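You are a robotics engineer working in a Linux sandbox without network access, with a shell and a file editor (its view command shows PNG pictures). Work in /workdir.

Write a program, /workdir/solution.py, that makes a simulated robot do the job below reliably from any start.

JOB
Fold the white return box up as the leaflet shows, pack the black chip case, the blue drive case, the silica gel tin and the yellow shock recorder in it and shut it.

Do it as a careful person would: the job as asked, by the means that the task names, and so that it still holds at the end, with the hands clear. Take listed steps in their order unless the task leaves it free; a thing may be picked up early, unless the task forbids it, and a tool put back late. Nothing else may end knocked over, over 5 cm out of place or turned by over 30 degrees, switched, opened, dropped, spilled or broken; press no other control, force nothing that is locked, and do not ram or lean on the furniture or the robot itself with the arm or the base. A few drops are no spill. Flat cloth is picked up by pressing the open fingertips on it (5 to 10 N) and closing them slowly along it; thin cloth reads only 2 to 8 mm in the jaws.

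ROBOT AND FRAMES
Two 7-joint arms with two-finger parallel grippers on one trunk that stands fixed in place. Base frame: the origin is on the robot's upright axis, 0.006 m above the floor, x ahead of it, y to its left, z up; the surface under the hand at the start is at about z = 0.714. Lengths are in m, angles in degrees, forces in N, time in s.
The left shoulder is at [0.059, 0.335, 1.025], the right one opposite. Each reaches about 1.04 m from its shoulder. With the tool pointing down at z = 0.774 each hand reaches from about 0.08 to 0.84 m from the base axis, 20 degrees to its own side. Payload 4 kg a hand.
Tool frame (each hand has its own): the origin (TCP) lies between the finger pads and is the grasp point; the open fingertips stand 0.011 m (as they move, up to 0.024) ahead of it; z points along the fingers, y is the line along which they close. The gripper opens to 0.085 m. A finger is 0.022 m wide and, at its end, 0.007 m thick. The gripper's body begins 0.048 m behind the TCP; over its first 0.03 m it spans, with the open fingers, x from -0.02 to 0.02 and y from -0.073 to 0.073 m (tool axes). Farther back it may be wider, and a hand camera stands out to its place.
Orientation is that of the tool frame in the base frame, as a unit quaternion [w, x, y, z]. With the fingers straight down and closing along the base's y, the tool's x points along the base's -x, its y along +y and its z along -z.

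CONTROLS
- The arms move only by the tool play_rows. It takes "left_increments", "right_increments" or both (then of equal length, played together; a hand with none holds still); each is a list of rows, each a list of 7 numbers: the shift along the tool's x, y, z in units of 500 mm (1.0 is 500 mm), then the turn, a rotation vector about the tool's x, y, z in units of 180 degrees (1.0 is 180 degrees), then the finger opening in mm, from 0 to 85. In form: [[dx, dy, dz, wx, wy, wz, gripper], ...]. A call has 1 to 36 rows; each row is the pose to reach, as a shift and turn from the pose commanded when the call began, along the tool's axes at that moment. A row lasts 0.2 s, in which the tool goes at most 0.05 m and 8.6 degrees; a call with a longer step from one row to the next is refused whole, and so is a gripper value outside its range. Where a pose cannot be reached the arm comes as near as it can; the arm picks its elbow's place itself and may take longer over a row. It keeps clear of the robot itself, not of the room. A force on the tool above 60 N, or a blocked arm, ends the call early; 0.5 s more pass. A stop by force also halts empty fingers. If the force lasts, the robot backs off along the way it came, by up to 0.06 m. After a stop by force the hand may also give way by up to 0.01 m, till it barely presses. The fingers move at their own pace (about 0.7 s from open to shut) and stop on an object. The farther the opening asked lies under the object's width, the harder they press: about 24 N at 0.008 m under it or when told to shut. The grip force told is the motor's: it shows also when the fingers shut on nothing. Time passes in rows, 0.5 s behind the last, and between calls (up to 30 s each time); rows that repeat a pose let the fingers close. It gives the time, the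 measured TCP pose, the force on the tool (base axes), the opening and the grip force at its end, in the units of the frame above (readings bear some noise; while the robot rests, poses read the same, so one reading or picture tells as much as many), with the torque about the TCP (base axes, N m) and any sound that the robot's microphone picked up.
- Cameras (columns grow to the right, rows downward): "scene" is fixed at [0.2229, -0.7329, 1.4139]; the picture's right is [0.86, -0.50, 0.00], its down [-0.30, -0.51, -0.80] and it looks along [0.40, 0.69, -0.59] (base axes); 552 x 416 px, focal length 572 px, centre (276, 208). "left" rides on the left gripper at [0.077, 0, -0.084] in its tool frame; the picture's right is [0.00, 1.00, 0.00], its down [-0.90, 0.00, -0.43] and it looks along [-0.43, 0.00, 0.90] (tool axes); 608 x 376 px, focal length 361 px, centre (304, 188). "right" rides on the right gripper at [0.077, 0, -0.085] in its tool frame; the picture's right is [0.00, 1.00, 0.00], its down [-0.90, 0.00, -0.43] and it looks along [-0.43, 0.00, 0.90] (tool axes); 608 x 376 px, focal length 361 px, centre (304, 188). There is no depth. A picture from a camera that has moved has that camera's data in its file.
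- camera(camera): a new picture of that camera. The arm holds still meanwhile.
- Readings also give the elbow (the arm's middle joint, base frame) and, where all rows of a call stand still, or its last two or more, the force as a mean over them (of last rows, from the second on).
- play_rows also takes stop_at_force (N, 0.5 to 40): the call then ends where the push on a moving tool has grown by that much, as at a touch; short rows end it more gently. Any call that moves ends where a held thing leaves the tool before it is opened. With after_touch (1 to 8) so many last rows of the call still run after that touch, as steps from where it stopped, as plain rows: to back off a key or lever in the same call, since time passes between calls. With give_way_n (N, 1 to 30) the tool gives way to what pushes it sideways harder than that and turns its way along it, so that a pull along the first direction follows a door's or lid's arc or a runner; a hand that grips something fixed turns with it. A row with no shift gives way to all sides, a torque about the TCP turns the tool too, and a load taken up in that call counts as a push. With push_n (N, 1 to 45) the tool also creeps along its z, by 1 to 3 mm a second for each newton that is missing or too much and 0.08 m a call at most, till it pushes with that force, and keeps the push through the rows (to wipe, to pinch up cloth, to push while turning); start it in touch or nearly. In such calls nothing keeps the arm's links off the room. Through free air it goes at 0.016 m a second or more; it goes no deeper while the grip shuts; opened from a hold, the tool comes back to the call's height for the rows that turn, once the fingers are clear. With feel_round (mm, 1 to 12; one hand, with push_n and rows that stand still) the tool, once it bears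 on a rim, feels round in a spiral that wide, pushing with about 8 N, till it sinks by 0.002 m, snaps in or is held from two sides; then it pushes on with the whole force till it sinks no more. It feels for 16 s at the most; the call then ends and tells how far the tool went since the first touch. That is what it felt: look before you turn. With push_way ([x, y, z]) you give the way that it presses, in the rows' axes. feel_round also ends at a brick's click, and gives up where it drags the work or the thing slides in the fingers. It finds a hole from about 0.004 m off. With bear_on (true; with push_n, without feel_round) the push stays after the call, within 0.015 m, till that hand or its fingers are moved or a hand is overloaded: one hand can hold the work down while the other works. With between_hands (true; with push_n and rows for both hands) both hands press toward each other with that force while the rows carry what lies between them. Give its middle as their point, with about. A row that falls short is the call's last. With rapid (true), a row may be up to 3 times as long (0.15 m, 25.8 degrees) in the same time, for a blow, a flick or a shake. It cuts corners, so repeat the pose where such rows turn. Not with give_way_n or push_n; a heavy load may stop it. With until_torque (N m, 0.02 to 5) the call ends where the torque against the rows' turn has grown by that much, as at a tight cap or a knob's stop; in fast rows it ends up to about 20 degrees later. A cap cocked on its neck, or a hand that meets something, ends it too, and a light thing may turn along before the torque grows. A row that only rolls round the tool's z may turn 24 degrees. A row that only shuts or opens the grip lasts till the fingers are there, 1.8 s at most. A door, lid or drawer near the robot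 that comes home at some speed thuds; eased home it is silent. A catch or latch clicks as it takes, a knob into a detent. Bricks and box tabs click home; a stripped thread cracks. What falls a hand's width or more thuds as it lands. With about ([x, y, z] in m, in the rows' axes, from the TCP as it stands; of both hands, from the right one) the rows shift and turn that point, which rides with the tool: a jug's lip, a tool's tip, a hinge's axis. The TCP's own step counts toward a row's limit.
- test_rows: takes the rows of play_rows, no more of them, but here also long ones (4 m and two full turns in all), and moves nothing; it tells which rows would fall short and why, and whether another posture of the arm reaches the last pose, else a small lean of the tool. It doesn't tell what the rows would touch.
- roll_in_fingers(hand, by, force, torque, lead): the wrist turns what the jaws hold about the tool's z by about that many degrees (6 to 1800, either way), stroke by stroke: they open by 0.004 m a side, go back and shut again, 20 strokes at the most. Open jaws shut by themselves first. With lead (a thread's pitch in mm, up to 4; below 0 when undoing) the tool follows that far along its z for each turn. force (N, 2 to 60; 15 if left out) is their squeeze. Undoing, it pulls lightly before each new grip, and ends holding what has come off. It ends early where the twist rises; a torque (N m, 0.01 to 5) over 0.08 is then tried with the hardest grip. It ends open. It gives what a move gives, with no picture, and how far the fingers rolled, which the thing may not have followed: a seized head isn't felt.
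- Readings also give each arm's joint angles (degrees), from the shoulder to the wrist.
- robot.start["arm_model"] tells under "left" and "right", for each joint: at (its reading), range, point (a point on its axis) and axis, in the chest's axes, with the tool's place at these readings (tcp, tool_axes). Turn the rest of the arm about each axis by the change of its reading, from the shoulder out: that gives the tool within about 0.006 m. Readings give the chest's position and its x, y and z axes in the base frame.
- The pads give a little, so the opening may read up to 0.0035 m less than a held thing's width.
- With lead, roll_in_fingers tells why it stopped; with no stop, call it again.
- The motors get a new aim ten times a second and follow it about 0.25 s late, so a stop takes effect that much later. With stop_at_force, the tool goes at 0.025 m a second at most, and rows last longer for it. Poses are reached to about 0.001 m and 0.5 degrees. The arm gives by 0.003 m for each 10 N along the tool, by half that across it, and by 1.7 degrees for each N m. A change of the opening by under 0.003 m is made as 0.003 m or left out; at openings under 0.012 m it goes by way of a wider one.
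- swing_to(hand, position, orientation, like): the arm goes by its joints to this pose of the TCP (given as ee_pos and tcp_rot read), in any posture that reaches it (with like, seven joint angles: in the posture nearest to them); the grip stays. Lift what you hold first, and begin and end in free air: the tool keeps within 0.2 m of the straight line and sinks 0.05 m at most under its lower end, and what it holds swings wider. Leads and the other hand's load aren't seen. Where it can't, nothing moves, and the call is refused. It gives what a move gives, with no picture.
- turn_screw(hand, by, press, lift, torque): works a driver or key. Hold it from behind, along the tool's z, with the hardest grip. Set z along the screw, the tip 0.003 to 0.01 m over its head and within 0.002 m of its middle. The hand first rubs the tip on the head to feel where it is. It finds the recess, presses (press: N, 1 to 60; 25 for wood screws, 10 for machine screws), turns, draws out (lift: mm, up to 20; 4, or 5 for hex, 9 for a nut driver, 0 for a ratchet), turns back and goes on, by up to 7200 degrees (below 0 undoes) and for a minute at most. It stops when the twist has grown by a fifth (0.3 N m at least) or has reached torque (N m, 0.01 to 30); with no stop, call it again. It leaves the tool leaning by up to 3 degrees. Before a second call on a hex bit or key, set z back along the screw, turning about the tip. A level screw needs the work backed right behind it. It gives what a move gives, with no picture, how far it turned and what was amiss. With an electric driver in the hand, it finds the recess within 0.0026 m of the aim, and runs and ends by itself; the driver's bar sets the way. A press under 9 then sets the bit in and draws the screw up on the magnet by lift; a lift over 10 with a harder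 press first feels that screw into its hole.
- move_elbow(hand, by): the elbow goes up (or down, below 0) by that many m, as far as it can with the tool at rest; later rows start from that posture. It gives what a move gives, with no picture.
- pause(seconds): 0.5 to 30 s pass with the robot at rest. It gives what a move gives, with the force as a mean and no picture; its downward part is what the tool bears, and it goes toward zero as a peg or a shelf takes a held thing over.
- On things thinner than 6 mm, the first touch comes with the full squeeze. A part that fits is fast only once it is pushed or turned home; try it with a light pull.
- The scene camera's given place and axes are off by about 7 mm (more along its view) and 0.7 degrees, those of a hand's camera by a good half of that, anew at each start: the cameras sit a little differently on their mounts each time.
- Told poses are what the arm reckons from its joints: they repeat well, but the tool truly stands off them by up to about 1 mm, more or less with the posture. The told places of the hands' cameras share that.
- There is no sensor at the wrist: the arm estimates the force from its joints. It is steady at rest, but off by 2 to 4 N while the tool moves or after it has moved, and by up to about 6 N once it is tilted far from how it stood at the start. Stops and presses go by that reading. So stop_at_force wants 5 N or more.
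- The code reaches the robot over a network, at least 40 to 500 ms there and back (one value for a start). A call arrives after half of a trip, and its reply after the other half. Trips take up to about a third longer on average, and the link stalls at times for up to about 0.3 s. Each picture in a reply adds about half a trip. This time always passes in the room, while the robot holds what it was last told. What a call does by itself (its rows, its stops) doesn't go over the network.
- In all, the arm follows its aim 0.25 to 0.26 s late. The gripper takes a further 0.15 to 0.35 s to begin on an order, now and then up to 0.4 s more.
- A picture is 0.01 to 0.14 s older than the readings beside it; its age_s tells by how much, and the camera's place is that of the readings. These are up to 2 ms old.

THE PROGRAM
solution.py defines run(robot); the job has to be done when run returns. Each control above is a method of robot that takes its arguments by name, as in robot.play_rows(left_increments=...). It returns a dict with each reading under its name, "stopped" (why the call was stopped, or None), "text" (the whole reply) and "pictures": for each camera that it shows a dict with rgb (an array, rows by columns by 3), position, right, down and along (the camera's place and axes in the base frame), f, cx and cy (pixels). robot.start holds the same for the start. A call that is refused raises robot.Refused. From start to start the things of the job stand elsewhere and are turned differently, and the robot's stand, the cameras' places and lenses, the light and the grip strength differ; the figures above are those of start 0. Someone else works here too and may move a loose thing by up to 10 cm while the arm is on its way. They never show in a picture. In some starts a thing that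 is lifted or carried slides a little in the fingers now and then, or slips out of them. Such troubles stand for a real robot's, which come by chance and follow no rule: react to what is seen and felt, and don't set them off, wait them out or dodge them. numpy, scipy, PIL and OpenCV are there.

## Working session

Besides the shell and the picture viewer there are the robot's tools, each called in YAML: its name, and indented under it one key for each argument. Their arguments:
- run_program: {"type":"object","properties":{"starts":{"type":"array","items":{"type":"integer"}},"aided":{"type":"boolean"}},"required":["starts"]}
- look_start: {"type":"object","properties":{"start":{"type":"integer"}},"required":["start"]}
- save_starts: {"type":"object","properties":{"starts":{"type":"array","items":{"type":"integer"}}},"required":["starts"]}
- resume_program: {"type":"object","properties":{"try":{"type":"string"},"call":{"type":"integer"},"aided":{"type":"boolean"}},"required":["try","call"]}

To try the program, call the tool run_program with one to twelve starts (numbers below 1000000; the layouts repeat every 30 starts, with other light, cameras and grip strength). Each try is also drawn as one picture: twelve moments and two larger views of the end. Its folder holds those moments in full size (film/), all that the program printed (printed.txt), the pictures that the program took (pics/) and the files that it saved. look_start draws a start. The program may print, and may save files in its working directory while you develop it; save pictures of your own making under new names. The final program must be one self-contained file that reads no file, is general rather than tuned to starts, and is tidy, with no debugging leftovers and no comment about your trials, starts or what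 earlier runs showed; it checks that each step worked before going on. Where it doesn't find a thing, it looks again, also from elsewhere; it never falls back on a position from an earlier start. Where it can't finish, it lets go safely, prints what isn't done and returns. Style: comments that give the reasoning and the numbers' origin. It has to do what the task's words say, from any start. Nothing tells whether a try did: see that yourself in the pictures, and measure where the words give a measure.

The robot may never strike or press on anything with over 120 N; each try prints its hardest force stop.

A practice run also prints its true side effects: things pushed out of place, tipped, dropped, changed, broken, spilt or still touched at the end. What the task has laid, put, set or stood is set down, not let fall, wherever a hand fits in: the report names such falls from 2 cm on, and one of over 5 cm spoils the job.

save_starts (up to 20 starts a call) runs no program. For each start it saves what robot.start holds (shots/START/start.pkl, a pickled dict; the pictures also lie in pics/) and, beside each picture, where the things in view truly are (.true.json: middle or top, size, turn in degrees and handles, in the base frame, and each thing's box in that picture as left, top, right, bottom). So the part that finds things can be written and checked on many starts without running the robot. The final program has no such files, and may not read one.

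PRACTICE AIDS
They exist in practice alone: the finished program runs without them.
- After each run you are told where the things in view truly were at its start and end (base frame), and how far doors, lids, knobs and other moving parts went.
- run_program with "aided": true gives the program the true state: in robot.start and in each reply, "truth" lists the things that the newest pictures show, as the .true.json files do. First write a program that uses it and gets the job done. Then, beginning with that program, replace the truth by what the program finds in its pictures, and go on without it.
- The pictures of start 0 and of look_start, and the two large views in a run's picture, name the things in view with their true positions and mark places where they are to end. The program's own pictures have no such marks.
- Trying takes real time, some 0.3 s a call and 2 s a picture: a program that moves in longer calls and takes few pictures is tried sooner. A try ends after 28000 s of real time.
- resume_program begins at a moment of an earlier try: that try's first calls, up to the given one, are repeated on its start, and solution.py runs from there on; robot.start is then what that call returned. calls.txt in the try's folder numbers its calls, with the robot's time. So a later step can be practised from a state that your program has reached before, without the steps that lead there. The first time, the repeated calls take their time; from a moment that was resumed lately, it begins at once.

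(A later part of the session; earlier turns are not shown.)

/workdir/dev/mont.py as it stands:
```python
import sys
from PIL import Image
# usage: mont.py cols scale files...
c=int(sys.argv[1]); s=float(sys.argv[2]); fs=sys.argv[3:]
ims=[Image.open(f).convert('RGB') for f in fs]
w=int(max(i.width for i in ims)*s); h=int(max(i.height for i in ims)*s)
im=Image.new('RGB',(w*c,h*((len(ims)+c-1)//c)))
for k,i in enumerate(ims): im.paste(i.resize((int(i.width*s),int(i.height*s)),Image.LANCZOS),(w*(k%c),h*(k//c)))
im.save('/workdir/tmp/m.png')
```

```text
truly, at the start (base frame, m): white return box middle [0.563, 0.111, 0.73], turned -65.0 degrees; black chip case middle [0.489, -0.15, 0.737], turned -86.0 degrees; white return box inside top [0.565, 0.112, 0.731], turned -65.0 degrees; blue drive case middle [0.594, -0.133, 0.737], turned 89.0 degrees; silica gel tin middle [0.666, -0.079, 0.737], turned -81.0 degrees; yellow shock recorder middle [0.781, -0.031, 0.737], turned -101.0 degrees; white return box right front ear middle [0.515, -0.051, 0.73], turned to -0.0 degrees (shut 90.0, open 0.0); white return box left front ear middle [0.408, 0.179, 0.73], turned to -0.0 degrees (shut 90.0, open 0.0); white return box left side middle [0.51, 0.226, 0.73], turned to 0.0 degrees (shut 90.0, open 0.0); white return box front wall middle [0.462, 0.064, 0.73], turned to -0.0 degrees (shut 90.0, open 0.0); white return box wall top middle [0.435, 0.052, 0.73], turned to -0.0 degrees (shut 90.0, open 0.0); folded blue t-shirt middle [0.714, -0.352, 0.757], turned -75.0 degrees; white return box inner wall middle [0.41, 0.04, 0.73], turned to -0.0 degrees (shut 90.0, open 0.0); white return box right side middle [0.617, -0.005, 0.73], turned to 0.0 degrees (shut 90.0,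 open 0.0); folded blue t-shirt middle [0.73, -0.343, 0.737], turned -77.0 degrees; white return box left back ear middle [0.612, 0.273, 0.73], turned to 0.0 degrees (shut 90.0, open 0.0)
truly, at the end (base frame, m): white return box middle [0.476, 0.096, 0.73], turned -67.0 degrees; black chip case middle [0.532, 0.071, 0.74], turned -70.0 degrees; white return box inside top [0.477, 0.096, 0.731], turned -67.0 degrees; blue drive case middle [0.441, 0.12, 0.74], turned 111.0 degrees; silica gel tin middle [0.467, 0.047, 0.74], turned -70.0 degrees; yellow shock recorder middle [0.503, 0.142, 0.74], turned -160.0 degrees; white return box lid middle [0.482, 0.098, 0.779], turned to 93.0 degrees (shut 90.0, open 0.0); white return box right lid wing middle [0.517, 0.008, 0.76], turned to 91.5 degrees (shut 90.0, open 0.0); white return box wall top middle [0.399, 0.062, 0.781], turned to 85.9 degrees (shut 90.0, open 0.0); white return box right side middle [0.516, 0.003, 0.755], turned to 91.4 degrees (shut 90.0, open 0.0); white return box lid flap middle [0.406, 0.066, 0.757], turned to 86.8 degrees (shut 90.0, open 0.0); white return box inner wall middle [0.402, 0.064, 0.756], turned to 93.3 degrees (shut 90.0, open 0.0); white return box front wall middle [0.396, 0.061, 0.755], turned to 89.5 degrees (shut 90.0, open 0.0); white return box right back ear middle [0.579, 0.062, 0.754], turned to 93.1 degrees (shut 90.0, open 0.0); white return box back wall middle [0.556, 0.13, 0.755], turned to 87.9 degrees (shut 90.0, open 0.0); white return box left lid wing middle [0.441, 0.186, 0.76], turned to 91.0 degrees (shut 90.0, open 0.0)
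truly, parts that move: white return box right front ear turns from 90 (shut) to 0 (open) degrees: -0 at the start, -72.4 to 157.6 on the way, 89.6 at the end; white return box left front ear turns from 90 (shut) to 0 (open) degrees: -0 at the start, -68.1 to 156.5 on the way, 89.6 at the end; white return box left side turns from 90 (shut) to 0 (open) degrees: 0 at the start, 0 to 157.6 on the way, 91.4 at the end; white return box front wall turns from 90 (shut) to 0 (open) degrees: -0 at the start, -0 to 90.5 on the way, 89.5 at the end; white return box wall top turns from 90 (shut) to 0 (open) degrees: -0 at the start, -4.2 to 91.3 on the way, 85.9 at the end; white return box inner wall turns from 90 (shut) to 0 (open) degrees: -0 at the start, -0 to 110.8 on the way, 93.3 at the end; white return box right side turns from 90 (shut) to 0 (open) degrees: 0 at the start, 0 to 158.9 on the way, 91.4 at the end; white return box left back ear turns from 90 (shut) to 0 (open) degrees: 0 at the start, -68 to 158.9 on the way, 93 at the end
The box is folded, packed and shut.
```

```bash
cd /workdir && ls runs/106_start247/pics | grep png | tr '\n' ' '; sed -n '/^def find_blank/,/^def /p' src/f_tray.py; python3 dev/mont.py 3 0.8 $(ls runs/106_start247/pics/*.png | head -9)
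```

```text
000_left.png 000_right.png 000_scene.png 004_left.png 005_right.png 009_left.png 010_right.png 014_left.png 015_right.png 020_left.png 021_right.png 025_left.png 026_right.png 030_left.png 031_right.png 036_left.png 037_right.png 041_left.png 042_right.png 046_left.png 047_right.png 052_left.png 053_right.png 057_left.png 058_right.png 062_left.png 063_right.png def find_blank(bench):
    """Finds the blank, the table and the parts, and how the hand cameras really sit."""
    free = {'x': 20, 'y': 20, 'z': 20, 'yaw': 5}
    # First with the lid pointing away from the robot, then from elsewhere and turned any way.
    for x, y, yaws in ((530, 50, (-60, 110)), (450, 130, (-180, 175)), (560, -50, (-180, 175))):
        bench.mounts = {hand: np.zeros(6) for hand in HANDS}
        mounts = list(bench.mounts.values())
        box, high = search_blank(bench, x, y, steps(*yaws, 5))
        box = fit(box, high, free, (8, 5, 3, 2), mounts)
        if support(box, high) > RIGHT_WAY_ROUND:
            break
    else:
        raise Failed('the flat box is not found')
    bench.box = box
    # Near views with the cameras turned another way tell their shifts from their tilts.
    near = [bench.view(hand, vec(50, 0, 0), box.R.T @ vec(0, 110 * k, 290), rolls)
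            for hand, k in SIDE.items() for rolls in ((150, 120, 90, 60), (-30, 0, 30))]
    bench.box = fit(box, high + near, free, (6, 3, 2, 2), mounts)
    # One view may lose many edges against a bright floor behind the table, but not nearly all of them.
    supports = [support(bench.box, [view]) for view in near]
    if np.mean(supports) < RIGHT_WAY_ROUND or min(supports) < FOUND / 2:
        raise Failed('the box has moved')
    bench.note_parts(high)
    bench.table = Table(bench.box, high, bench.parts.values())


def plan_shift(bench):
```

View /workdir/tmp/m.png

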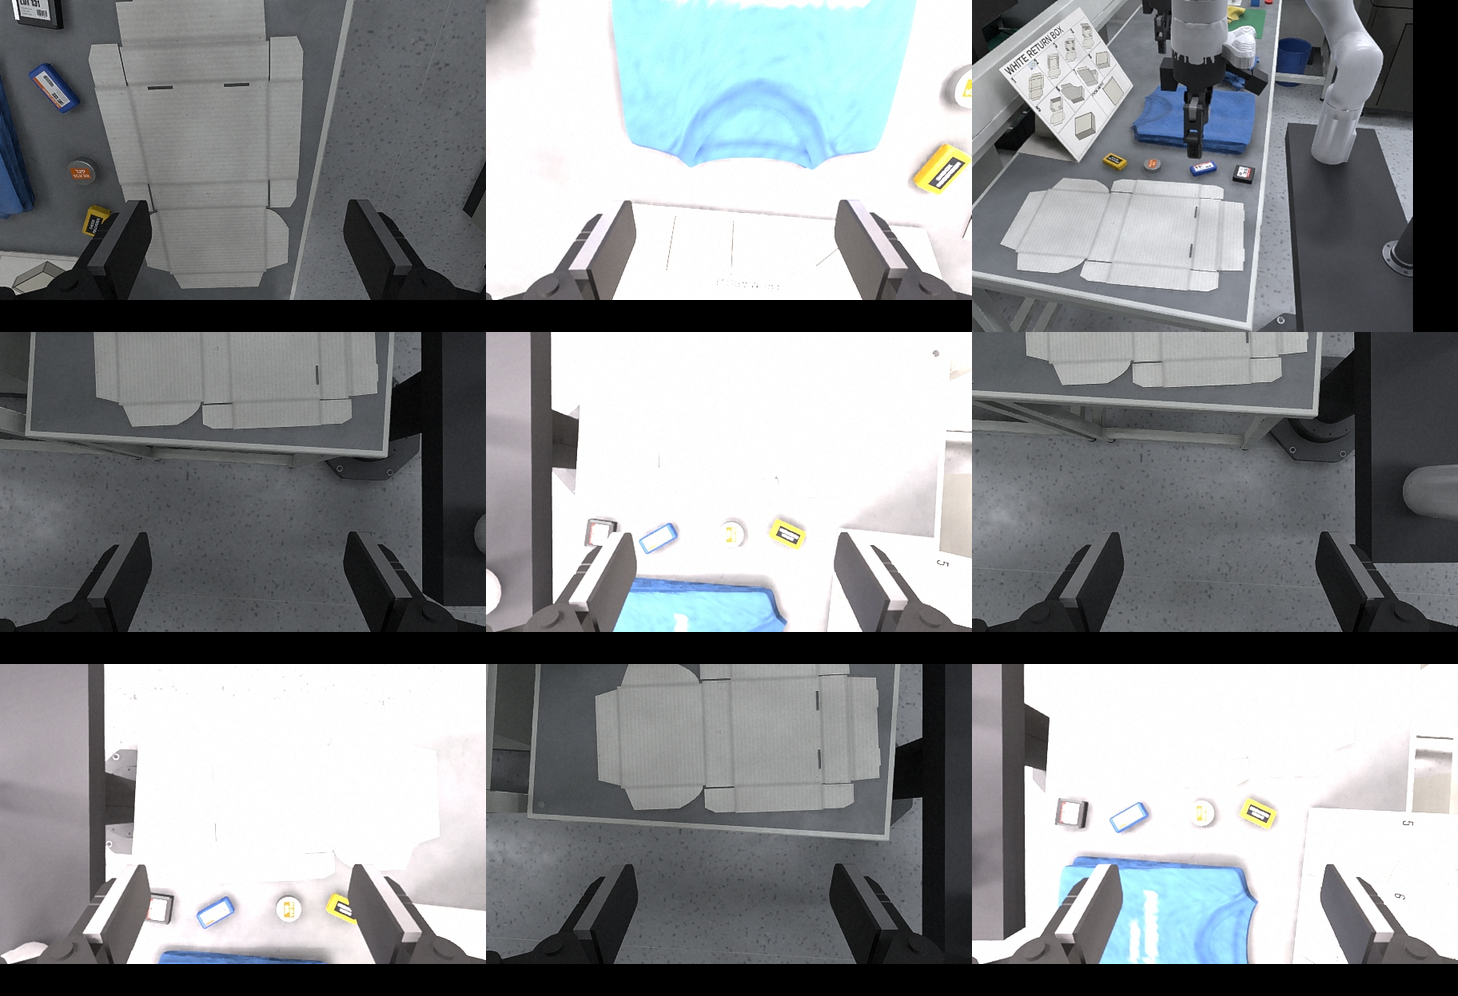

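```bash
cd /workdir && cat src/b_card.py
```

```text
# ------------------------------------------------------------------- the card
# Creases and outlines of the flat blank, measured in pictures of it.

CARD = 3.0
HALF_X, HALF_Y = 86.5, 101.5        # the floor's creases
WALL, BACK_WALL = 51.0, 52.0        # heights of the walls
EAR_X = 83.3                        # the ears' creases
WALL_TOP, INNER_WALL = 7.0, 48.5    # the front wall's top strip and inner leaf
LID, WING_Y, FLAP = 162.5, 97.0, 42.3
TAB_Y = (38, 74)                    # where the inner wall's tabs and their slots are
SLOT_X = (-81.8, -77.2)
FRONT_EDGE = HALF_X + WALL + WALL_TOP + INNER_WALL
LID_X = HALF_X + BACK_WALL

Panel = namedtuple('Panel', 'parent crease outward outline')


def flat_points(points):
    return np.array([(x, y, 0) for x, y in points], float)


def rectangle(xs, ys):
    return flat_points([(xs[0], ys[0]), (xs[1], ys[0]), (xs[1], ys[1]), (xs[0], ys[1])])


def make_panels():
    def strip(parent, near, length, half_width, far_half_width):
        far = near + np.sign(near) * length
        return Panel(parent, near * X, np.sign(near) * X, flat_points(
            [(near, half_width), (far, far_half_width), (far, -far_half_width), (near, -half_width)]))

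    panels = {
        'floor': Panel(None, None, None, rectangle((-HALF_X, HALF_X), (-HALF_Y, HALF_Y))),
        'front wall': strip('floor', -HALF_X, WALL, 103, 103),
        'wall top': strip('front wall', -HALF_X - WALL, WALL_TOP, 98.8, 98.8),
        'inner wall': strip('wall top', INNER_WALL - FRONT_EDGE, INNER_WALL, 98.8, 96),
        'back wall': strip('floor', HALF_X, BACK_WALL, HALF_Y, HALF_Y),
        'lid': strip('back wall', LID_X, LID, WING_Y, WING_Y),
        'flap': strip('lid', LID_X + LID, FLAP, 91.8, 80),
    }
    side = rectangle((-EAR_X, EAR_X), (HALF_Y, HALF_Y + WALL))
    ear = flat_points([(EAR_X, 104.7), (142.2, 104.7), (142.2, 140.6), (122, 150.6), (EAR_X, 150.6)])
    wing = flat_points([(144.3, WING_Y), (147.8, 108), (165, 125), (191, 139.5), (277.4, 139.5),
                        (294.4, WING_Y)])
    for hand, k in SIDE.items():
        panels[hand + ' side'] = Panel('floor', k * HALF_Y * Y, k * Y, side * [1, k, 1])
        for end, j in ((' front ear', -1), (' back ear', 1)):
            panels[hand + end] = Panel(hand + ' side', j * EAR_X * X, j * X, ear * [j, k, 1])
        panels[hand + ' wing'] = Panel('lid', k * WING_Y * Y, k * Y, wing * [1, k, 1])
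    return panels


PANELS = make_panels()
CREASES = list(PANELS)[1:]


def sides_of(outline):
    """Both ends and the outward normal of each side of a convex outline."""
    ends = np.roll(outline, -1, 0)
    normals = unit(np.cross(ends - outline, Z))
    normals *= np.sign(normals[0] @ (outline[0] - outline.mean(0)))
    return outline, ends, normals


def make_rim(name):
    """Points round a panel, and the crease that each lies on, if any.

    They come in threes: on the inner face, on the outer face and on the cut between them.
    A point is four vectors: its place, the ways along and across the edge, its face's normal.
    """
    creases = [n for n, p in PANELS.items() if p.parent and name in (n, p.parent)]
    sides = list(zip(*sides_of(PANELS[name].outline)))
    if name == 'floor':
        sides += [(a, b, -out) for k in (1, -1)
                  for a, b, out in zip(*sides_of(rectangle(SLOT_X, TAB_Y) * [1, k, 1]))]
    rim, on_crease = [], []
    for a, b, out in sides:
        crease = next((n for n in creases if np.allclose(
            (np.array([a, b]) - PANELS[n].crease) @ PANELS[n].outward, 0)), '')
        count = int(np.linalg.norm(b - a) / 7.5)
        for k in range(count):
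            point = a + (b - a) * (k + 0.5) / count
            if point[0] == -FRONT_EDGE and TAB_Y[0] < abs(point[1]) < TAB_Y[1]:
                point = point + CARD * out
            rim += [(point + CARD * Z, unit(b - a), out, Z), (point, unit(b - a), out, -Z),
                    (point + CARD / 2 * Z, unit(b - a), Z, out)]
            on_crease += [crease] * 3
    return np.array(rim), np.array(on_crease)


RIMS = {name: make_rim(name) for name in PANELS}


class Box(dict):
    """Where the box stands (x, y, z, yaw) and how far each crease is folded."""

    @classmethod
    def flat(cls, **place):
        return cls(place, **dict.fromkeys(CREASES, 0.0))

    def but(self, changes):
        return Box({**self, **changes})

    @property
    def R(self):
        return turn(Z, self['yaw'])

    @property
    def origin(self):
        return vec(self['x'], self['y'], self['z'])

    @property
    def place(self):
        return vec(self['x'], self['y'], self['yaw'])

    def to_base(self, point):
        return self.origin + np.asarray(point, float) @ self.R.T

    def to_box(self, point):
        return (point - self.origin) @ self.R

    def pose(self, point, R, grip=0, aside=0):
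        """The hand with its fingertips' middle, or the spot `aside` of it along y, at point."""
        R = self.R @ R
        return Pose(self.to_base(point) - R @ vec(0, aside, tip_ahead(grip)), R, grip)

    def frames(self):
        """For each panel, the turn and shift from the flat blank to the base frame."""
        frames = {'floor': (self.R, self.origin)}
        for name, panel in list(PANELS.items())[1:]:
            R, shift = frames[panel.parent]
            fold = turn(np.cross(panel.outward, Z), self[name])
            pivot = panel.crease + CARD / 2 * Z
            frames[name] = R @ fold, shift + R @ (pivot - fold @ pivot)
        return frames

    def rim(self):
        """The rims of all panels in the base frame."""
        return np.concatenate([RIMS[name][0] @ R.T + np.outer([1, 0, 0, 0], shift)
                               for name, (R, shift) in self.frames().items()])

    def gap(self, poses):
        """The least distance between a hand at any of the poses and the card's raised rims."""
        rim = self.rim()[RIM_CUT, 0]
        rim = rim[rim[:, 2] > self['z'] + 2 * CARD]
        return min((cdist(rim, balls) - radii).min(initial=100)
                   for balls, radii in (hand_balls(pose, with_body=True) for pose in poses))

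    def hides(self, eye, points):
        """Which points lie behind some panel, as seen from eye."""
        hidden = np.zeros(len(points), bool)
        for name, (R, shift) in self.frames().items():
            start, ray = (points - shift) @ R, unit(eye - points) @ R
            way = (CARD / 2 - start[:, 2]) / np.where(ray[:, 2] == 0, 1e-9, ray[:, 2])
            corners, _, normals = sides_of(PANELS[name].outline)
            outside = (start + way[:, None] * ray) @ normals.T - (corners * normals).sum(1)
            hidden |= (way > 0) & (outside.max(1) < CARD / 2)
        return hidden

    def shown(self, view, panels=PANELS):
        """The rim points that the view should show.

        A cut shows as a brown band where it faces the camera.  A face shows as
        a step from white to darker only where it is lit, which is from above.
        """
        rim = self.rim()
        facing = (unit(view.eye - rim[:, 0]) * rim[:, 3]).sum(1)
        sharp = np.isin(RIM_CREASE, [name for name in CREASES if self[name] > 60]) & RIM_OUTER
        clear = np.where(RIM_CUT, facing > 0.55, (facing > 0.15) & (rim[:, 3, 2] > 0.5))
        index = np.flatnonzero(((RIM_CREASE == '') | sharp) & clear & np.isin(RIM_PANEL, list(panels)))
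        return index[view.sees(rim[index, 0]) & ~self.hides(view.eye, rim[index, 0] + 2 * rim[index, 3])]

    def marks(self, view, index):
        """How these rim points lie in the picture."""
        return view.marks(*self.rim()[index, :3].swapaxes(0, 1), RIM_CUT[index])


RIM_PANEL = np.concatenate([[name] * len(rim) for name, (rim, _) in RIMS.items()])
RIM_CREASE = np.concatenate([creases for _, creases in RIMS.values()])
RIM_INNER, RIM_OUTER, RIM_CUT = (np.arange(len(RIM_PANEL)) % 3 == k for k in range(3))


# ------------------------------------------------------------------- pictures

Marks = namedtuple('Marks', 'pixels normals cut')
# Shares of the card's edges that a fit has to explain.  A wrong place explains a quarter at most,
# but the flat blank turned end for end up to two thirds, being nearly symmetric.
FOUND, RIGHT_WAY_ROUND, SURE = 0.6, 0.7, 0.8


class View:
    """A hand camera's picture.

    `mount` is how the camera sits off its told place (shift and turn along its
    own axes); all views of one hand share that array.
    """

    def __init__(self, picture, hand, poses, mount):
        self.hand, self.mount = hand, mount
        self.rgb = np.asarray(picture['rgb'], np.float32)
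        self.grey = cv2.GaussianBlur(self.rgb.mean(2), (0, 0), 0.7) + 5
        white = self.rgb[self.grey >= np.percentile(self.grey, 80)].mean(0)
        warmth = cv2.GaussianBlur(self.rgb[..., 0] / white[0] - self.rgb[..., 2] / white[2], (0, 0), 1)
        self.brown = ndimage.white_tophat(np.maximum(warmth, -0.06), 13)
        cast = self.rgb[self.rgb.min(2) > 0.7 * self.rgb.max(2)].mean(0)
        self.rgb = self.rgb * cast.mean() / cast
        self.told_eye = 1000 * np.array(picture['position'])
        self.told_axes = np.column_stack([picture[k] for k in ('right', 'down', 'along')])
        self.focal = picture['f']
        self.centre = vec(picture['cx'], picture['cy']) - 0.5
        self.size = vec(*self.grey.shape[::-1])
        balls = [hand_balls(poses[h], with_body=h != hand) for h in HANDS]
        self.balls, self.radii = (np.concatenate(part) for part in zip(*balls))
        self.fields = {}

    @property
    def eye(self):
        return self.told_eye + self.told_axes @ self.mount[:3]

    @property
    def axes(self):
        return self.told_axes @ cv2.Rodrigues(np.radians(self.mount[3:]))[0]

    def project(self, points):
        local = (points - self.eye) @ self.axes
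        return self.centre + self.focal * local[..., :2] / np.maximum(local[..., 2:], 1)

    def sees(self, points):
        """Which points are in the picture and not behind a hand."""
        pixels = self.project(points)
        to_balls = self.balls - self.eye
        grazing = np.sqrt(np.maximum((to_balls ** 2).sum(1) - self.radii ** 2, 0))
        rays = points - self.eye
        behind = np.linalg.norm(rays, axis=-1, keepdims=True) > grazing - self.radii
        covered = ((unit(rays) @ to_balls.T > grazing) & behind).any(-1)
        return ((pixels > 3) & (pixels < self.size - 4)).all(-1) & ~covered

    def from_above(self, points):
        """The colours at a grid of points, and which of the points are seen."""
        pixels = self.project(points).astype(np.float32)
        return cv2.remap(self.rgb, pixels, None, cv2.INTER_LINEAR), self.sees(points)

    def marks(self, points, along, across, cut):
        """Pixels of edge points, and the edges' outward normals in the picture."""
        pixels = self.project(points)
        normals = unit(self.project(points + along) - pixels)[..., ::-1] * [1, -1]
        outward = ((self.project(points + across) - pixels) * normals).sum(-1, keepdims=True)
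        return Marks(pixels, normals * np.sign(outward), cut)

    def match(self, marks, blur):
        """From 0 to 1, how clearly the picture has a step or a brown band at the marks."""
        def at(field, pixels):
            pixels = np.clip(np.rint(pixels), 0, self.size - 1).astype(int)
            return field[pixels[..., 1], pixels[..., 0]]

        if blur not in self.fields:
            slope = np.dstack(np.gradient(cv2.GaussianBlur(np.log(self.grey), (0, 0), blur))[::-1])
            self.fields[blur] = (-slope / np.hypot(np.linalg.norm(slope, axis=2, keepdims=True), 0.06 / blur),
                                 cv2.GaussianBlur(np.clip(self.brown / 0.08 - 0.2, 0, 1), (0, 0), blur) * blur)
        darkening, band = self.fields[blur]
        pixels, normals, cut = marks
        beside = sum(at(band, pixels + k * (2 * blur + 3) * normals) for k in (1, -1)) / 2
        return np.where(cut, np.clip(at(band, pixels) - beside, 0, 1),
                        excess((at(darkening, pixels) * normals).sum(-1)) ** 3)

    def misses(self, marks, reach):
        """How far along each mark's normal the nearest clear step or band lies; nan for none."""
        def profile(image):
            return sum(ndimage.map_coordinates(image, (lines + k * along).T[::-1], order=1, mode='nearest').T
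                       for k in (-3, -1, 1, 3)) / 4

        pixels, normals, cut = marks
        offsets = np.arange(-reach - 1.5, reach + 2, 0.5)
        lines = pixels[:, None] + offsets[:, None] * normals[:, None]
        along = normals[:, None, ::-1] * [1, -1]
        grey = profile(self.grey)
        strength = np.where(cut[:, None], 1.7 * profile(self.brown)[:, 2:-2],
                            (grey[:, :-4] - grey[:, 4:]) / grey.max(1, keepdims=True))
        before, peak, after = strength[:, :-2], strength[:, 1:-1], strength[:, 2:]
        offsets = offsets[3:-3]
        merit = peak * ((peak >= before) & (peak > after) & (peak > 0.06))
        best = np.arange(len(pixels)), (merit / (1 + (offsets / reach) ** 2)).argmax(1)
        between = (after[best] - before[best]) / np.maximum(
            2 * peak[best] - before[best] - after[best], 1e-9)
        return np.where(merit[best] > 0, offsets[best[1]] + between / 4, np.nan)


def search_place(box, views, places, blur, panels=PANELS, index=None):
    """The box at the one of the places (x, y, yaw) that the views bear out best.

    It goes by the rim points in `index`, or else by what is shown of the panels at its present place.
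    """
    score = np.zeros(len(places))
    for view in views:
        shown = box.shown(view, panels) if index is None else index
        rim = box.but({'x': 0, 'y': 0, 'yaw': 0}).rim()[shown]
        for first in range(0, len(places), 500):
            some = places[first:first + 500]
            ways = (placed(rim[:, k], some * [0, 0, 1]) for k in (1, 2))
            marks = view.marks(placed(rim[:, 0], some), *ways, RIM_CUT[shown])
            inside = ((marks.pixels > 0) & (marks.pixels < view.size)).all(-1)
            score[first:first + 500] += ((view.match(marks, blur) - 0.2) * inside).sum(1)
    return box.but(dict(zip(('x', 'y', 'yaw'), places[score.argmax()])))


def carried_by(name, but=()):
    """The panel and those that hang on it, as far as the creases in `but`."""
    return [name] + [further for child, panel in PANELS.items() if panel.parent == name and child not in but
                     for further in carried_by(child, but)]


def search_angles(box, views, ranges, panels):
    """The box with these creases at the angles at which the views bear the panels out best.

    Only the last crease needs fine steps, since it makes up for those before it.
    """
    def score(trial):
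        return (sum((view.match(trial.marks(view, trial.shown(view, panels)), 1.2) - 0.15).sum() for view in views)
                - 0.01 * sum(abs(trial[name] - box[name]) for name in ranges))

    *earlier, last = ranges.values()
    angles = grid(*(steps(*span, 5) for span in earlier), steps(*last, 2))
    return max((box.but(dict(zip(ranges, row))) for row in angles), key=score)


def fit(box, views, spreads, reaches=(5, 3, 2, 2), mounts=()):
    """Least-squares fit of the box's rim to the steps seen near it.

    `spreads` names the free values and how far each may be off.  The cameras'
    `mounts`, if given, are fitted along with them, in place.
    """
    names = list(spreads)
    expected = np.concatenate([[box[name] for name in names]] + [0 * m for m in mounts])
    spread = np.concatenate([list(spreads.values())] + [[3, 3, 7, 0.4, 0.4, 0.4] for _ in mounts])
    values = np.concatenate([expected[:len(names)], *mounts])

    def adopt(values):
        for mount, part in zip(mounts, values[len(names):].reshape(-1, 6)):
            mount[:] = part
        return box.but(dict(zip(names, values)))

    for reach in reaches:
        now, found = adopt(values), []
        for view in views:
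            index = now.shown(view)
            pixels, normals, _ = marks = now.marks(view, index)
            off = view.misses(marks, reach)
            good = np.isfinite(off)
            found.append((view, index[good], (pixels + off[:, None] * normals)[good], normals[good]))

        def errors(values):
            points = adopt(values).rim()[:, 0]
            return np.concatenate([((view.project(points[index]) - seen) * normals).sum(1)
                                   for view, index, seen, normals in found])

        error = errors(values)
        slopes = np.column_stack([(errors(values + nudge) - error) / 0.01
                                  for nudge in 0.01 * np.eye(len(values))])
        change = 0 * values
        for _ in range(4):
            weights = 1 / (1 + ((error + slopes @ change) / (0.35 * reach)) ** 2)
            change = np.linalg.solve(slopes.T * weights @ slopes + np.diag(spread ** -2.0),
                                     (expected - values) / spread ** 2 - slopes.T * weights @ error)
        values = values + change
    return adopt(values)


def support(box, views):
    """The share of the card's free edges that the views show where the model has them.

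    Creases don't count: they vanish where both their faces are lit alike.
    """
    shown = [box.shown(view) for view in views]
    misses = np.concatenate([view.misses(box.marks(view, index[RIM_CREASE[index] == '']), 2)
                             for view, index in zip(views, shown)])
    return np.isfinite(misses).sum() / (len(misses) + 2)
```

```bash
cd /workdir && cat > dev/expo.py <<'E'
import glob,re,numpy as np
from PIL import Image
d={}
for f in glob.glob('runs/*/pics/000_*.png')+glob.glob('shots/*/pics/*.png'):
    m=re.search(r'(?:start|shots/)(\d+)',f); cam=re.search(r'(left|right|scene)',f.split('/')[-1]).group(1)
    k=int(m.group(1))
    if (k,cam) in d: continue
    a=np.asarray(Image.open(f).convert('RGB')).astype(float); d[k,cam]=(np.median(a.mean(2)),np.percentile(a.mean(2),95),(a.min(2)>248).mean())
ks=sorted({k for k,c in d}); print(len(ks),'starts')
for cam in ('left','right','scene'):
    v=sorted([(d[k,cam],k) for k in ks if (k,cam) in d],key=lambda t:-t[0][2]-t[0][1]/1e5)
    print(cam,'most saturated',' '.join(f'{k}({k%30}):{x[0]:.0f}/{x[1]:.0f}/{x[2]:.2f}' for x,k in v[:10]))
    print(cam,'darkest',' '.join(f'{k}({k%30}):{x[0]:.0f}/{x[1]:.0f}' for x,k in sorted(v,key=lambda t:t[0][1])[:5]))
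E
python3 dev/expo.py; ls shots | tr '\n' ' '
```

```text
97 starts
left most saturated 5(5):165/230/0.00 219(9):131/189/0.00 44(14):116/188/0.00 20(20):134/183/0.00 24(24):128/180/0.00 221(11):124/178/0.00 154(4):124/178/0.00 15(15):117/177/0.00 223(13):120/172/0.00 10(10):122/170/0.00
left darkest 33(3):82/110 186(6):75/113 12(12):82/116 240(0):80/116 170(20):93/121
right most saturated 247(7):252/255/0.53 244(4):110/210/0.00 18(18):96/184/0.00 5(5):138/211/0.00 197(17):109/206/0.00 154(4):105/201/0.00 44(14):111/210/0.00 219(9):109/202/0.00 161(11):111/208/0.00 4(4):106/201/0.00
right darkest 243(3):64/114 239(29):77/124 122(2):68/132 19(19):72/133 246(6):72/134
scene most saturated 145(25):108/204/0.00 247(7):125/227/0.00 44(14):114/214/0.00 15(15):95/183/0.00 259(19):113/206/0.00 219(9):108/203/0.00 232(22):91/186/0.00 235(25):100/209/0.00 195(15):99/197/0.00 253(13):112/215/0.00
scene darkest 257(17):83/142 183(3):80/151 28(28):89/151 146(26):80/152 186(6):86/153
0 1 10 11 12 13 14 15 16 17 18 19 2 20 21 22 23 24 25 26 27 28 29 3 4 5 6 7 8 9 
```

save_starts:
  starts: [247,1027,1057,1087,1117,1147,1177,1207,1237,1267,1001,1002,1003,1004,1005,1006,1007,1008,1009,1010]

```text
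shots/247: start.pkl, pics/000_scene.true.json, pics/000_right.true.json, pics/000_left.true.json
shots/1027: start.pkl, pics/000_scene.true.json, pics/000_right.true.json, pics/000_left.true.json
shots/1057: start.pkl, pics/000_scene.true.json, pics/000_right.true.json, pics/000_left.true.json
shots/1087: start.pkl, pics/000_scene.true.json, pics/000_right.true.json, pics/000_left.true.json
shots/1117: start.pkl, pics/000_scene.true.json, pics/000_right.true.json, pics/000_left.true.json
shots/1147: start.pkl, pics/000_scene.true.json, pics/000_right.true.json, pics/000_left.true.json
shots/1177: start.pkl, pics/000_scene.true.json, pics/000_right.true.json, pics/000_left.true.json
shots/1207: start.pkl, pics/000_scene.true.json, pics/000_right.true.json, pics/000_left.true.json
shots/1237: start.pkl, pics/000_scene.true.json, pics/000_right.true.json, pics/000_left.true.json
shots/1267: start.pkl, pics/000_scene.true.json, pics/000_right.true.json, pics/000_left.true.json
shots/1001: start.pkl, pics/000_scene.true.json, pics/000_right.true.json, pics/000_left.true.json
shots/1002: start.pkl, pics/000_scene.true.json, pics/000_right.true.json, pics/000_left.true.json
shots/1003: start.pkl, pics/000_scene.true.json, pics/000_right.true.json, pics/000_left.true.json
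shots/1004: start.pkl, pics/000_scene.true.json, pics/000_right.true.json, pics/000_left.true.json
shots/1005: start.pkl, pics/000_scene.true.json, pics/000_right.true.json, pics/000_left.true.json
shots/1006: start.pkl, pics/000_scene.true.json, pics/000_right.true.json, pics/000_left.true.json
shots/1007: start.pkl, pics/000_scene.true.json, pics/000_right.true.json, pics/000_left.true.json
shots/1008: start.pkl, pics/000_scene.true.json, pics/000_right.true.json, pics/000_left.true.json
shots/1009: start.pkl, pics/000_scene.true.json, pics/000_right.true.json, pics/000_left.true.json
shots/1010: start.pkl, pics/000_scene.true.json, pics/000_right.true.json, pics/000_left.true.json
```

```bash
cd /workdir && python3 dev/expo.py | grep -v darkest | cut -c1-200
```

```text
116 starts
left most saturated 5(5):165/230/0.00 1237(7):136/197/0.00 219(9):131/189/0.00 44(14):116/188/0.00 1009(19):134/185/0.00 1010(20):122/181/0.00 20(20):134/183/0.00 24(24):128/180/0.00 221(11):124/178/0
right most saturated 247(7):252/255/0.53 244(4):110/210/0.00 18(18):96/184/0.00 5(5):138/211/0.00 197(17):109/206/0.00 1267(7):111/220/0.00 154(4):105/201/0.00 44(14):111/210/0.00 219(9):109/202/0.00 
scene most saturated 1267(7):129/236/0.00 145(25):108/204/0.00 247(7):125/227/0.00 44(14):114/214/0.00 15(15):95/183/0.00 259(19):113/206/0.00 219(9):108/203/0.00 232(22):91/186/0.00 235(25):100/209/0
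```

```bash
cd /workdir && cmp solution.py tmp/final_v7.py && python3 - <<'E'
import numpy as np
from PIL import Image
for f in ('shots/247/pics/000_right.png','runs/106_start247/pics/000_right.png','shots/247/pics/000_left.png','runs/106_start247/pics/000_left.png','runs/106_start247/pics/063_right.png'):
    a=np.asarray(Image.open(f).convert('RGB')).astype(float); print(f,np.median(a.mean(2)),(a.min(2)>248).mean())
E
cat runs/106_start247/pics/005_right.json; sed -n '/^def search_blank/,/^def find_blank/p' src/f_tray.py; grep -n "bench.look(\|bench.view(\|bench.picture(\|\.locate(" src/*.py
```

```text
shots/247/pics/000_right.png 252.33333333333334 0.5257952477603584
runs/106_start247/pics/000_right.png 252.33333333333334 0.5257952477603584
shots/247/pics/000_left.png 96.66666666666667 0.00021871500559910416
runs/106_start247/pics/000_left.png 96.66666666666667 0.00021871500559910416
runs/106_start247/pics/063_right.png 254.0 0.6509833426651735
{"position": [0.5298, -0.1289, 1.2719], "right": [1.0, -0.0006, 0.0028], "down": [-0.0006, -1.0, 0.0004], "along": [0.0028, -0.0004, -1.0], "f": 361.0, "cx": 304.0, "cy": 188.0, "age_s": 0.014}def search_blank(bench, x, y, yaws):
    """Searches two pictures from 0.55 m over the table, one on each side of (x, y), for the flat blank."""
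    for hand, k in SIDE.items():
        R = tool(-k * Y, CAMERA_TILT * k * Y)
        bench.arms.swing(hand, Pose(vec(x, y + 180 * k, TABLE + 556) - R @ CAMERA, R, OPEN))
    views = [bench.picture(hand) for hand in HANDS]
    places = grid(x + steps(-225, 225, 15), y + steps(-255, 330, 15), yaws)
    box = search_place(Box.flat(x=0, y=0, z=TABLE + CARD, yaw=0), views, places, 7,
                       index=np.flatnonzero(RIM_INNER & (RIM_CREASE == ''))[::3])
    box = search_place(box, views, box.place + grid(steps(-15, 15, 3), steps(-15, 15, 3), steps(-5, 5, 1)), 3)
    return box, views


def find_blank(bench):
src/e_bench.py:142:        if not (self.locate([first], *unsure)
src/e_bench.py:143:                or self.locate([first, self.view(hand, 50 * X, vec(-40, 60 * SIDE[hand], 400))], *unsure)):
src/f_tray.py:8:    views = [bench.picture(hand) for hand in HANDS]
src/f_tray.py:31:    near = [bench.view(hand, vec(50, 0, 0), box.R.T @ vec(0, 110 * k, 290), rolls)
src/f_tray.py:153:    view = bench.look(hand, vec(0, 130 * SIDE[hand], 0), vec(0, 20 * SIDE[hand], 300), {hand + ' side': (0, 112)},
src/f_tray.py:259:    view = bench.look('right', vec(-30, -20, 0), vec(-40, -130, 290),
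src/f_tray.py:418:    bench.look('left', vec(0, 0, 0), vec(0, 40, 300))
src/g_pack.py:85:        known, view = bench.box, bench.view(hand, target, 430 * Z)
src/g_pack.py:86:        moved = not bench.locate([view]) or np.linalg.norm(bench.box.place - known.place) > 7
src/g_pack.py:88:            bench.look(hand, 0 * X, 300 * Z)
src/g_pack.py:108:        view = bench.picture(hand)
src/h_lid.py:51:        bench.look('right', vec(0, -20, 0), vec(-30, -20, 300), LID_AT_REST)
src/h_lid.py:76:    bench.look('left', vec(90, 30, 40), vec(-90, 110, 330), LID_AT_REST, *({name: (0, 110)} for name in also))
src/h_lid.py:211:    bench.look('right', vec(-20, -20, 30), vec(-80, -70, 300))
src/h_lid.py:248:    bench.look('right', vec(-30, -20, 50), vec(-110, -130, 250), {'lid': (40, 85)})
src/h_lid.py:255:    bench.look('right', vec(20, 0, 50), vec(-50, -90, 310), {'back wall': (28, 88), 'lid': (0, 96)})
src/h_lid.py:256:    if bench.box['lid'] > TUCKED and len(bench.note_parts([bench.picture('right')])) > 1:
```

save_starts:
  starts: [2000,2001,2002,2003,2004,2005,2006,2007,2008,2009,2010,2011,2012,2013,2014,2015,2016,2017,2018,2019]

```text
shots/2000: start.pkl, pics/000_scene.true.json, pics/000_right.true.json, pics/000_left.true.json
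shots/2001: start.pkl, pics/000_scene.true.json, pics/000_right.true.json, pics/000_left.true.json
shots/2002: start.pkl, pics/000_scene.true.json, pics/000_right.true.json, pics/000_left.true.json
shots/2003: start.pkl, pics/000_scene.true.json, pics/000_right.true.json, pics/000_left.true.json
shots/2004: start.pkl, pics/000_scene.true.json, pics/000_right.true.json, pics/000_left.true.json
shots/2005: start.pkl, pics/000_scene.true.json, pics/000_right.true.json, pics/000_left.true.json
shots/2006: start.pkl, pics/000_scene.true.json, pics/000_right.true.json, pics/000_left.true.json
shots/2007: start.pkl, pics/000_scene.true.json, pics/000_right.true.json, pics/000_left.true.json
shots/2008: start.pkl, pics/000_scene.true.json, pics/000_right.true.json, pics/000_left.true.json
shots/2009: start.pkl, pics/000_scene.true.json, pics/000_right.true.json, pics/000_left.true.json
shots/2010: start.pkl, pics/000_scene.true.json, pics/000_right.true.json, pics/000_left.true.json
shots/2011: start.pkl, pics/000_scene.true.json, pics/000_right.true.json, pics/000_left.true.json
shots/2012: start.pkl, pics/000_scene.true.json, pics/000_right.true.json, pics/000_left.true.json
shots/2013: start.pkl, pics/000_scene.true.json, pics/000_right.true.json, pics/000_left.true.json
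shots/2014: start.pkl, pics/000_scene.true.json, pics/000_right.true.json, pics/000_left.true.json
shots/2015: start.pkl, pics/000_scene.true.json, pics/000_right.true.json, pics/000_left.true.json
shots/2016: start.pkl, pics/000_scene.true.json, pics/000_right.true.json, pics/000_left.true.json
shots/2017: start.pkl, pics/000_scene.true.json, pics/000_right.true.json, pics/000_left.true.json
shots/2018: start.pkl, pics/000_scene.true.json, pics/000_right.true.json, pics/000_left.true.json
shots/2019: start.pkl, pics/000_scene.true.json, pics/000_right.true.json, pics/000_left.true.json
```

save_starts:
  starts: [2020,2021,2022,2023,2024,2025,2026,2027,2028,2029,2030,2031,2032,2033,2034,2035,2036,2037,2038,2039]

```text
shots/2020: start.pkl, pics/000_scene.true.json, pics/000_right.true.json, pics/000_left.true.json
shots/2021: start.pkl, pics/000_scene.true.json, pics/000_right.true.json, pics/000_left.true.json
shots/2022: start.pkl, pics/000_scene.true.json, pics/000_right.true.json, pics/000_left.true.json
shots/2023: start.pkl, pics/000_scene.true.json, pics/000_right.true.json, pics/000_left.true.json
shots/2024: start.pkl, pics/000_scene.true.json, pics/000_right.true.json, pics/000_left.true.json
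shots/2025: start.pkl, pics/000_scene.true.json, pics/000_right.true.json, pics/000_left.true.json
shots/2026: start.pkl, pics/000_scene.true.json, pics/000_right.true.json, pics/000_left.true.json
shots/2027: start.pkl, pics/000_scene.true.json, pics/000_right.true.json, pics/000_left.true.json
shots/2028: start.pkl, pics/000_scene.true.json, pics/000_right.true.json, pics/000_left.true.json
shots/2029: start.pkl, pics/000_scene.true.json, pics/000_right.true.json, pics/000_left.true.json
shots/2030: start.pkl, pics/000_scene.true.json, pics/000_right.true.json, pics/000_left.true.json
shots/2031: start.pkl, pics/000_scene.true.json, pics/000_right.true.json, pics/000_left.true.json
shots/2032: start.pkl, pics/000_scene.true.json, pics/000_right.true.json, pics/000_left.true.json
shots/2033: start.pkl, pics/000_scene.true.json, pics/000_right.true.json, pics/000_left.true.json
shots/2034: start.pkl, pics/000_scene.true.json, pics/000_right.true.json, pics/000_left.true.json
shots/2035: start.pkl, pics/000_scene.true.json, pics/000_right.true.json, pics/000_left.true.json
shots/2036: start.pkl, pics/000_scene.true.json, pics/000_right.true.json, pics/000_left.true.json
shots/2037: start.pkl, pics/000_scene.true.json, pics/000_right.true.json, pics/000_left.true.json
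shots/2038: start.pkl, pics/000_scene.true.json, pics/000_right.true.json, pics/000_left.true.json
shots/2039: start.pkl, pics/000_scene.true.json, pics/000_right.true.json, pics/000_left.true.json
```

save_starts:
  starts: [2040,2041,2042,2043,2044,2045,2046,2047,2048,2049,2050,2051,2052,2053,2054,2055,2056,2057,2058,2059]

```text
shots/2040: start.pkl, pics/000_scene.true.json, pics/000_right.true.json, pics/000_left.true.json
shots/2041: start.pkl, pics/000_scene.true.json, pics/000_right.true.json, pics/000_left.true.json
shots/2042: start.pkl, pics/000_scene.true.json, pics/000_right.true.json, pics/000_left.true.json
shots/2043: start.pkl, pics/000_scene.true.json, pics/000_right.true.json, pics/000_left.true.json
shots/2044: start.pkl, pics/000_scene.true.json, pics/000_right.true.json, pics/000_left.true.json
shots/2045: start.pkl, pics/000_scene.true.json, pics/000_right.true.json, pics/000_left.true.json
shots/2046: start.pkl, pics/000_scene.true.json, pics/000_right.true.json, pics/000_left.true.json
shots/2047: start.pkl, pics/000_scene.true.json, pics/000_right.true.json, pics/000_left.true.json
shots/2048: start.pkl, pics/000_scene.true.json, pics/000_right.true.json, pics/000_left.true.json
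shots/2049: start.pkl, pics/000_scene.true.json, pics/000_right.true.json, pics/000_left.true.json
shots/2050: start.pkl, pics/000_scene.true.json, pics/000_right.true.json, pics/000_left.true.json
shots/2051: start.pkl, pics/000_scene.true.json, pics/000_right.true.json, pics/000_left.true.json
shots/2052: start.pkl, pics/000_scene.true.json, pics/000_right.true.json, pics/000_left.true.json
shots/2053: start.pkl, pics/000_scene.true.json, pics/000_right.true.json, pics/000_left.true.json
shots/2054: start.pkl, pics/000_scene.true.json, pics/000_right.true.json, pics/000_left.true.json
shots/2055: start.pkl, pics/000_scene.true.json, pics/000_right.true.json, pics/000_left.true.json
shots/2056: start.pkl, pics/000_scene.true.json, pics/000_right.true.json, pics/000_left.true.json
shots/2057: start.pkl, pics/000_scene.true.json, pics/000_right.true.json, pics/000_left.true.json
shots/2058: start.pkl, pics/000_scene.true.json, pics/000_right.true.json, pics/000_left.true.json
shots/2059: start.pkl, pics/000_scene.true.json, pics/000_right.true.json, pics/000_left.true.json
```

save_starts:
  starts: [2060,2061,2062,2063,2064,2065,2066,2067,2068,2069,2070,2071,2072,2073,2074,2075,2076,2077,2078,2079]

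```text
shots/2060: start.pkl, pics/000_scene.true.json, pics/000_right.true.json, pics/000_left.true.json
shots/2061: start.pkl, pics/000_scene.true.json, pics/000_right.true.json, pics/000_left.true.json
shots/2062: start.pkl, pics/000_scene.true.json, pics/000_right.true.json, pics/000_left.true.json
shots/2063: start.pkl, pics/000_scene.true.json, pics/000_right.true.json, pics/000_left.true.json
shots/2064: start.pkl, pics/000_scene.true.json, pics/000_right.true.json, pics/000_left.true.json
shots/2065: start.pkl, pics/000_scene.true.json, pics/000_right.true.json, pics/000_left.true.json
shots/2066: start.pkl, pics/000_scene.true.json, pics/000_right.true.json, pics/000_left.true.json
shots/2067: start.pkl, pics/000_scene.true.json, pics/000_right.true.json, pics/000_left.true.json
shots/2068: start.pkl, pics/000_scene.true.json, pics/000_right.true.json, pics/000_left.true.json
shots/2069: start.pkl, pics/000_scene.true.json, pics/000_right.true.json, pics/000_left.true.json
shots/2070: start.pkl, pics/000_scene.true.json, pics/000_right.true.json, pics/000_left.true.json
shots/2071: start.pkl, pics/000_scene.true.json, pics/000_right.true.json, pics/000_left.true.json
shots/2072: start.pkl, pics/000_scene.true.json, pics/000_right.true.json, pics/000_left.true.json
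shots/2073: start.pkl, pics/000_scene.true.json, pics/000_right.true.json, pics/000_left.true.json
shots/2074: start.pkl, pics/000_scene.true.json, pics/000_right.true.json, pics/000_left.true.json
shots/2075: start.pkl, pics/000_scene.true.json, pics/000_right.true.json, pics/000_left.true.json
shots/2076: start.pkl, pics/000_scene.true.json, pics/000_right.true.json, pics/000_left.true.json
shots/2077: start.pkl, pics/000_scene.true.json, pics/000_right.true.json, pics/000_left.true.json
shots/2078: start.pkl, pics/000_scene.true.json, pics/000_right.true.json, pics/000_left.true.json
shots/2079: start.pkl, pics/000_scene.true.json, pics/000_right.true.json, pics/000_left.true.json
```

save_starts:
  starts: [2080,2081,2082,2083,2084,2085,2086,2087,2088,2089,2090,2091,2092,2093,2094,2095,2096,2097,2098,2099]

```text
shots/2080: start.pkl, pics/000_scene.true.json, pics/000_right.true.json, pics/000_left.true.json
shots/2081: start.pkl, pics/000_scene.true.json, pics/000_right.true.json, pics/000_left.true.json
shots/2082: start.pkl, pics/000_scene.true.json, pics/000_right.true.json, pics/000_left.true.json
shots/2083: start.pkl, pics/000_scene.true.json, pics/000_right.true.json, pics/000_left.true.json
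shots/2084: start.pkl, pics/000_scene.true.json, pics/000_right.true.json, pics/000_left.true.json
shots/2085: start.pkl, pics/000_scene.true.json, pics/000_right.true.json, pics/000_left.true.json
shots/2086: start.pkl, pics/000_scene.true.json, pics/000_right.true.json, pics/000_left.true.json
shots/2087: start.pkl, pics/000_scene.true.json, pics/000_right.true.json, pics/000_left.true.json
shots/2088: start.pkl, pics/000_scene.true.json, pics/000_right.true.json, pics/000_left.true.json
shots/2089: start.pkl, pics/000_scene.true.json, pics/000_right.true.json, pics/000_left.true.json
shots/2090: start.pkl, pics/000_scene.true.json, pics/000_right.true.json, pics/000_left.true.json
shots/2091: start.pkl, pics/000_scene.true.json, pics/000_right.true.json, pics/000_left.true.json
shots/2092: start.pkl, pics/000_scene.true.json, pics/000_right.true.json, pics/000_left.true.json
shots/2093: start.pkl, pics/000_scene.true.json, pics/000_right.true.json, pics/000_left.true.json
shots/2094: start.pkl, pics/000_scene.true.json, pics/000_right.true.json, pics/000_left.true.json
shots/2095: start.pkl, pics/000_scene.true.json, pics/000_right.true.json, pics/000_left.true.json
shots/2096: start.pkl, pics/000_scene.true.json, pics/000_right.true.json, pics/000_left.true.json
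shots/2097: start.pkl, pics/000_scene.true.json, pics/000_right.true.json, pics/000_left.true.json
shots/2098: start.pkl, pics/000_scene.true.json, pics/000_right.true.json, pics/000_left.true.json
shots/2099: start.pkl, pics/000_scene.true.json, pics/000_right.true.json, pics/000_left.true.json
```

save_starts:
  starts: [2100,2101,2102,2103,2104,2105,2106,2107,2108,2109,2110,2111,2112,2113,2114,2115,2116,2117,2118,2119]

```text
shots/2100: start.pkl, pics/000_scene.true.json, pics/000_right.true.json, pics/000_left.true.json
shots/2101: start.pkl, pics/000_scene.true.json, pics/000_right.true.json, pics/000_left.true.json
shots/2102: start.pkl, pics/000_scene.true.json, pics/000_right.true.json, pics/000_left.true.json
shots/2103: start.pkl, pics/000_scene.true.json, pics/000_right.true.json, pics/000_left.true.json
shots/2104: start.pkl, pics/000_scene.true.json, pics/000_right.true.json, pics/000_left.true.json
shots/2105: start.pkl, pics/000_scene.true.json, pics/000_right.true.json, pics/000_left.true.json
shots/2106: start.pkl, pics/000_scene.true.json, pics/000_right.true.json, pics/000_left.true.json
shots/2107: start.pkl, pics/000_scene.true.json, pics/000_right.true.json, pics/000_left.true.json
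shots/2108: start.pkl, pics/000_scene.true.json, pics/000_right.true.json, pics/000_left.true.json
shots/2109: start.pkl, pics/000_scene.true.json, pics/000_right.true.json, pics/000_left.true.json
shots/2110: start.pkl, pics/000_scene.true.json, pics/000_right.true.json, pics/000_left.true.json
shots/2111: start.pkl, pics/000_scene.true.json, pics/000_right.true.json, pics/000_left.true.json
shots/2112: start.pkl, pics/000_scene.true.json, pics/000_right.true.json, pics/000_left.true.json
shots/2113: start.pkl, pics/000_scene.true.json, pics/000_right.true.json, pics/000_left.true.json
shots/2114: start.pkl, pics/000_scene.true.json, pics/000_right.true.json, pics/000_left.true.json
shots/2115: start.pkl, pics/000_scene.true.json, pics/000_right.true.json, pics/000_left.true.json
shots/2116: start.pkl, pics/000_scene.true.json, pics/000_right.true.json, pics/000_left.true.json
shots/2117: start.pkl, pics/000_scene.true.json, pics/000_right.true.json, pics/000_left.true.json
shots/2118: start.pkl, pics/000_scene.true.json, pics/000_right.true.json, pics/000_left.true.json
shots/2119: start.pkl, pics/000_scene.true.json, pics/000_right.true.json, pics/000_left.true.json
```

```bash
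cd /workdir && python3 dev/expo.py | cut -c1-220
```

```text
236 starts
left most saturated 5(5):165/230/0.00 1237(7):136/197/0.00 2036(26):104/159/0.00 2085(15):134/199/0.00 219(9):131/189/0.00 2105(5):117/189/0.00 44(14):116/188/0.00 1009(19):134/185/0.00 1010(20):122/181/0.00 20(20):134/1
left darkest 33(3):82/110 186(6):75/113 12(12):82/116 240(0):80/116 170(20):93/121
right most saturated 247(7):252/255/0.53 2007(27):128/244/0.00 2059(19):118/212/0.00 2088(18):116/207/0.00 244(4):110/210/0.00 2100(0):123/235/0.00 2080(10):113/217/0.00 2089(19):98/183/0.00 18(18):96/184/0.00 5(5):138/2
right darkest 243(3):64/114 239(29):77/124 122(2):68/132 19(19):72/133 246(6):72/134
scene most saturated 2088(18):121/242/0.02 2020(10):126/225/0.01 2107(7):121/214/0.00 1267(7):129/236/0.00 2007(27):116/213/0.00 145(25):108/204/0.00 2098(28):127/225/0.00 247(7):125/227/0.00 44(14):114/214/0.00 15(15):9
scene darkest 2083(13):64/132 257(17):83/142 2019(9):79/149 2008(28):76/149 2071(1):88/150
```

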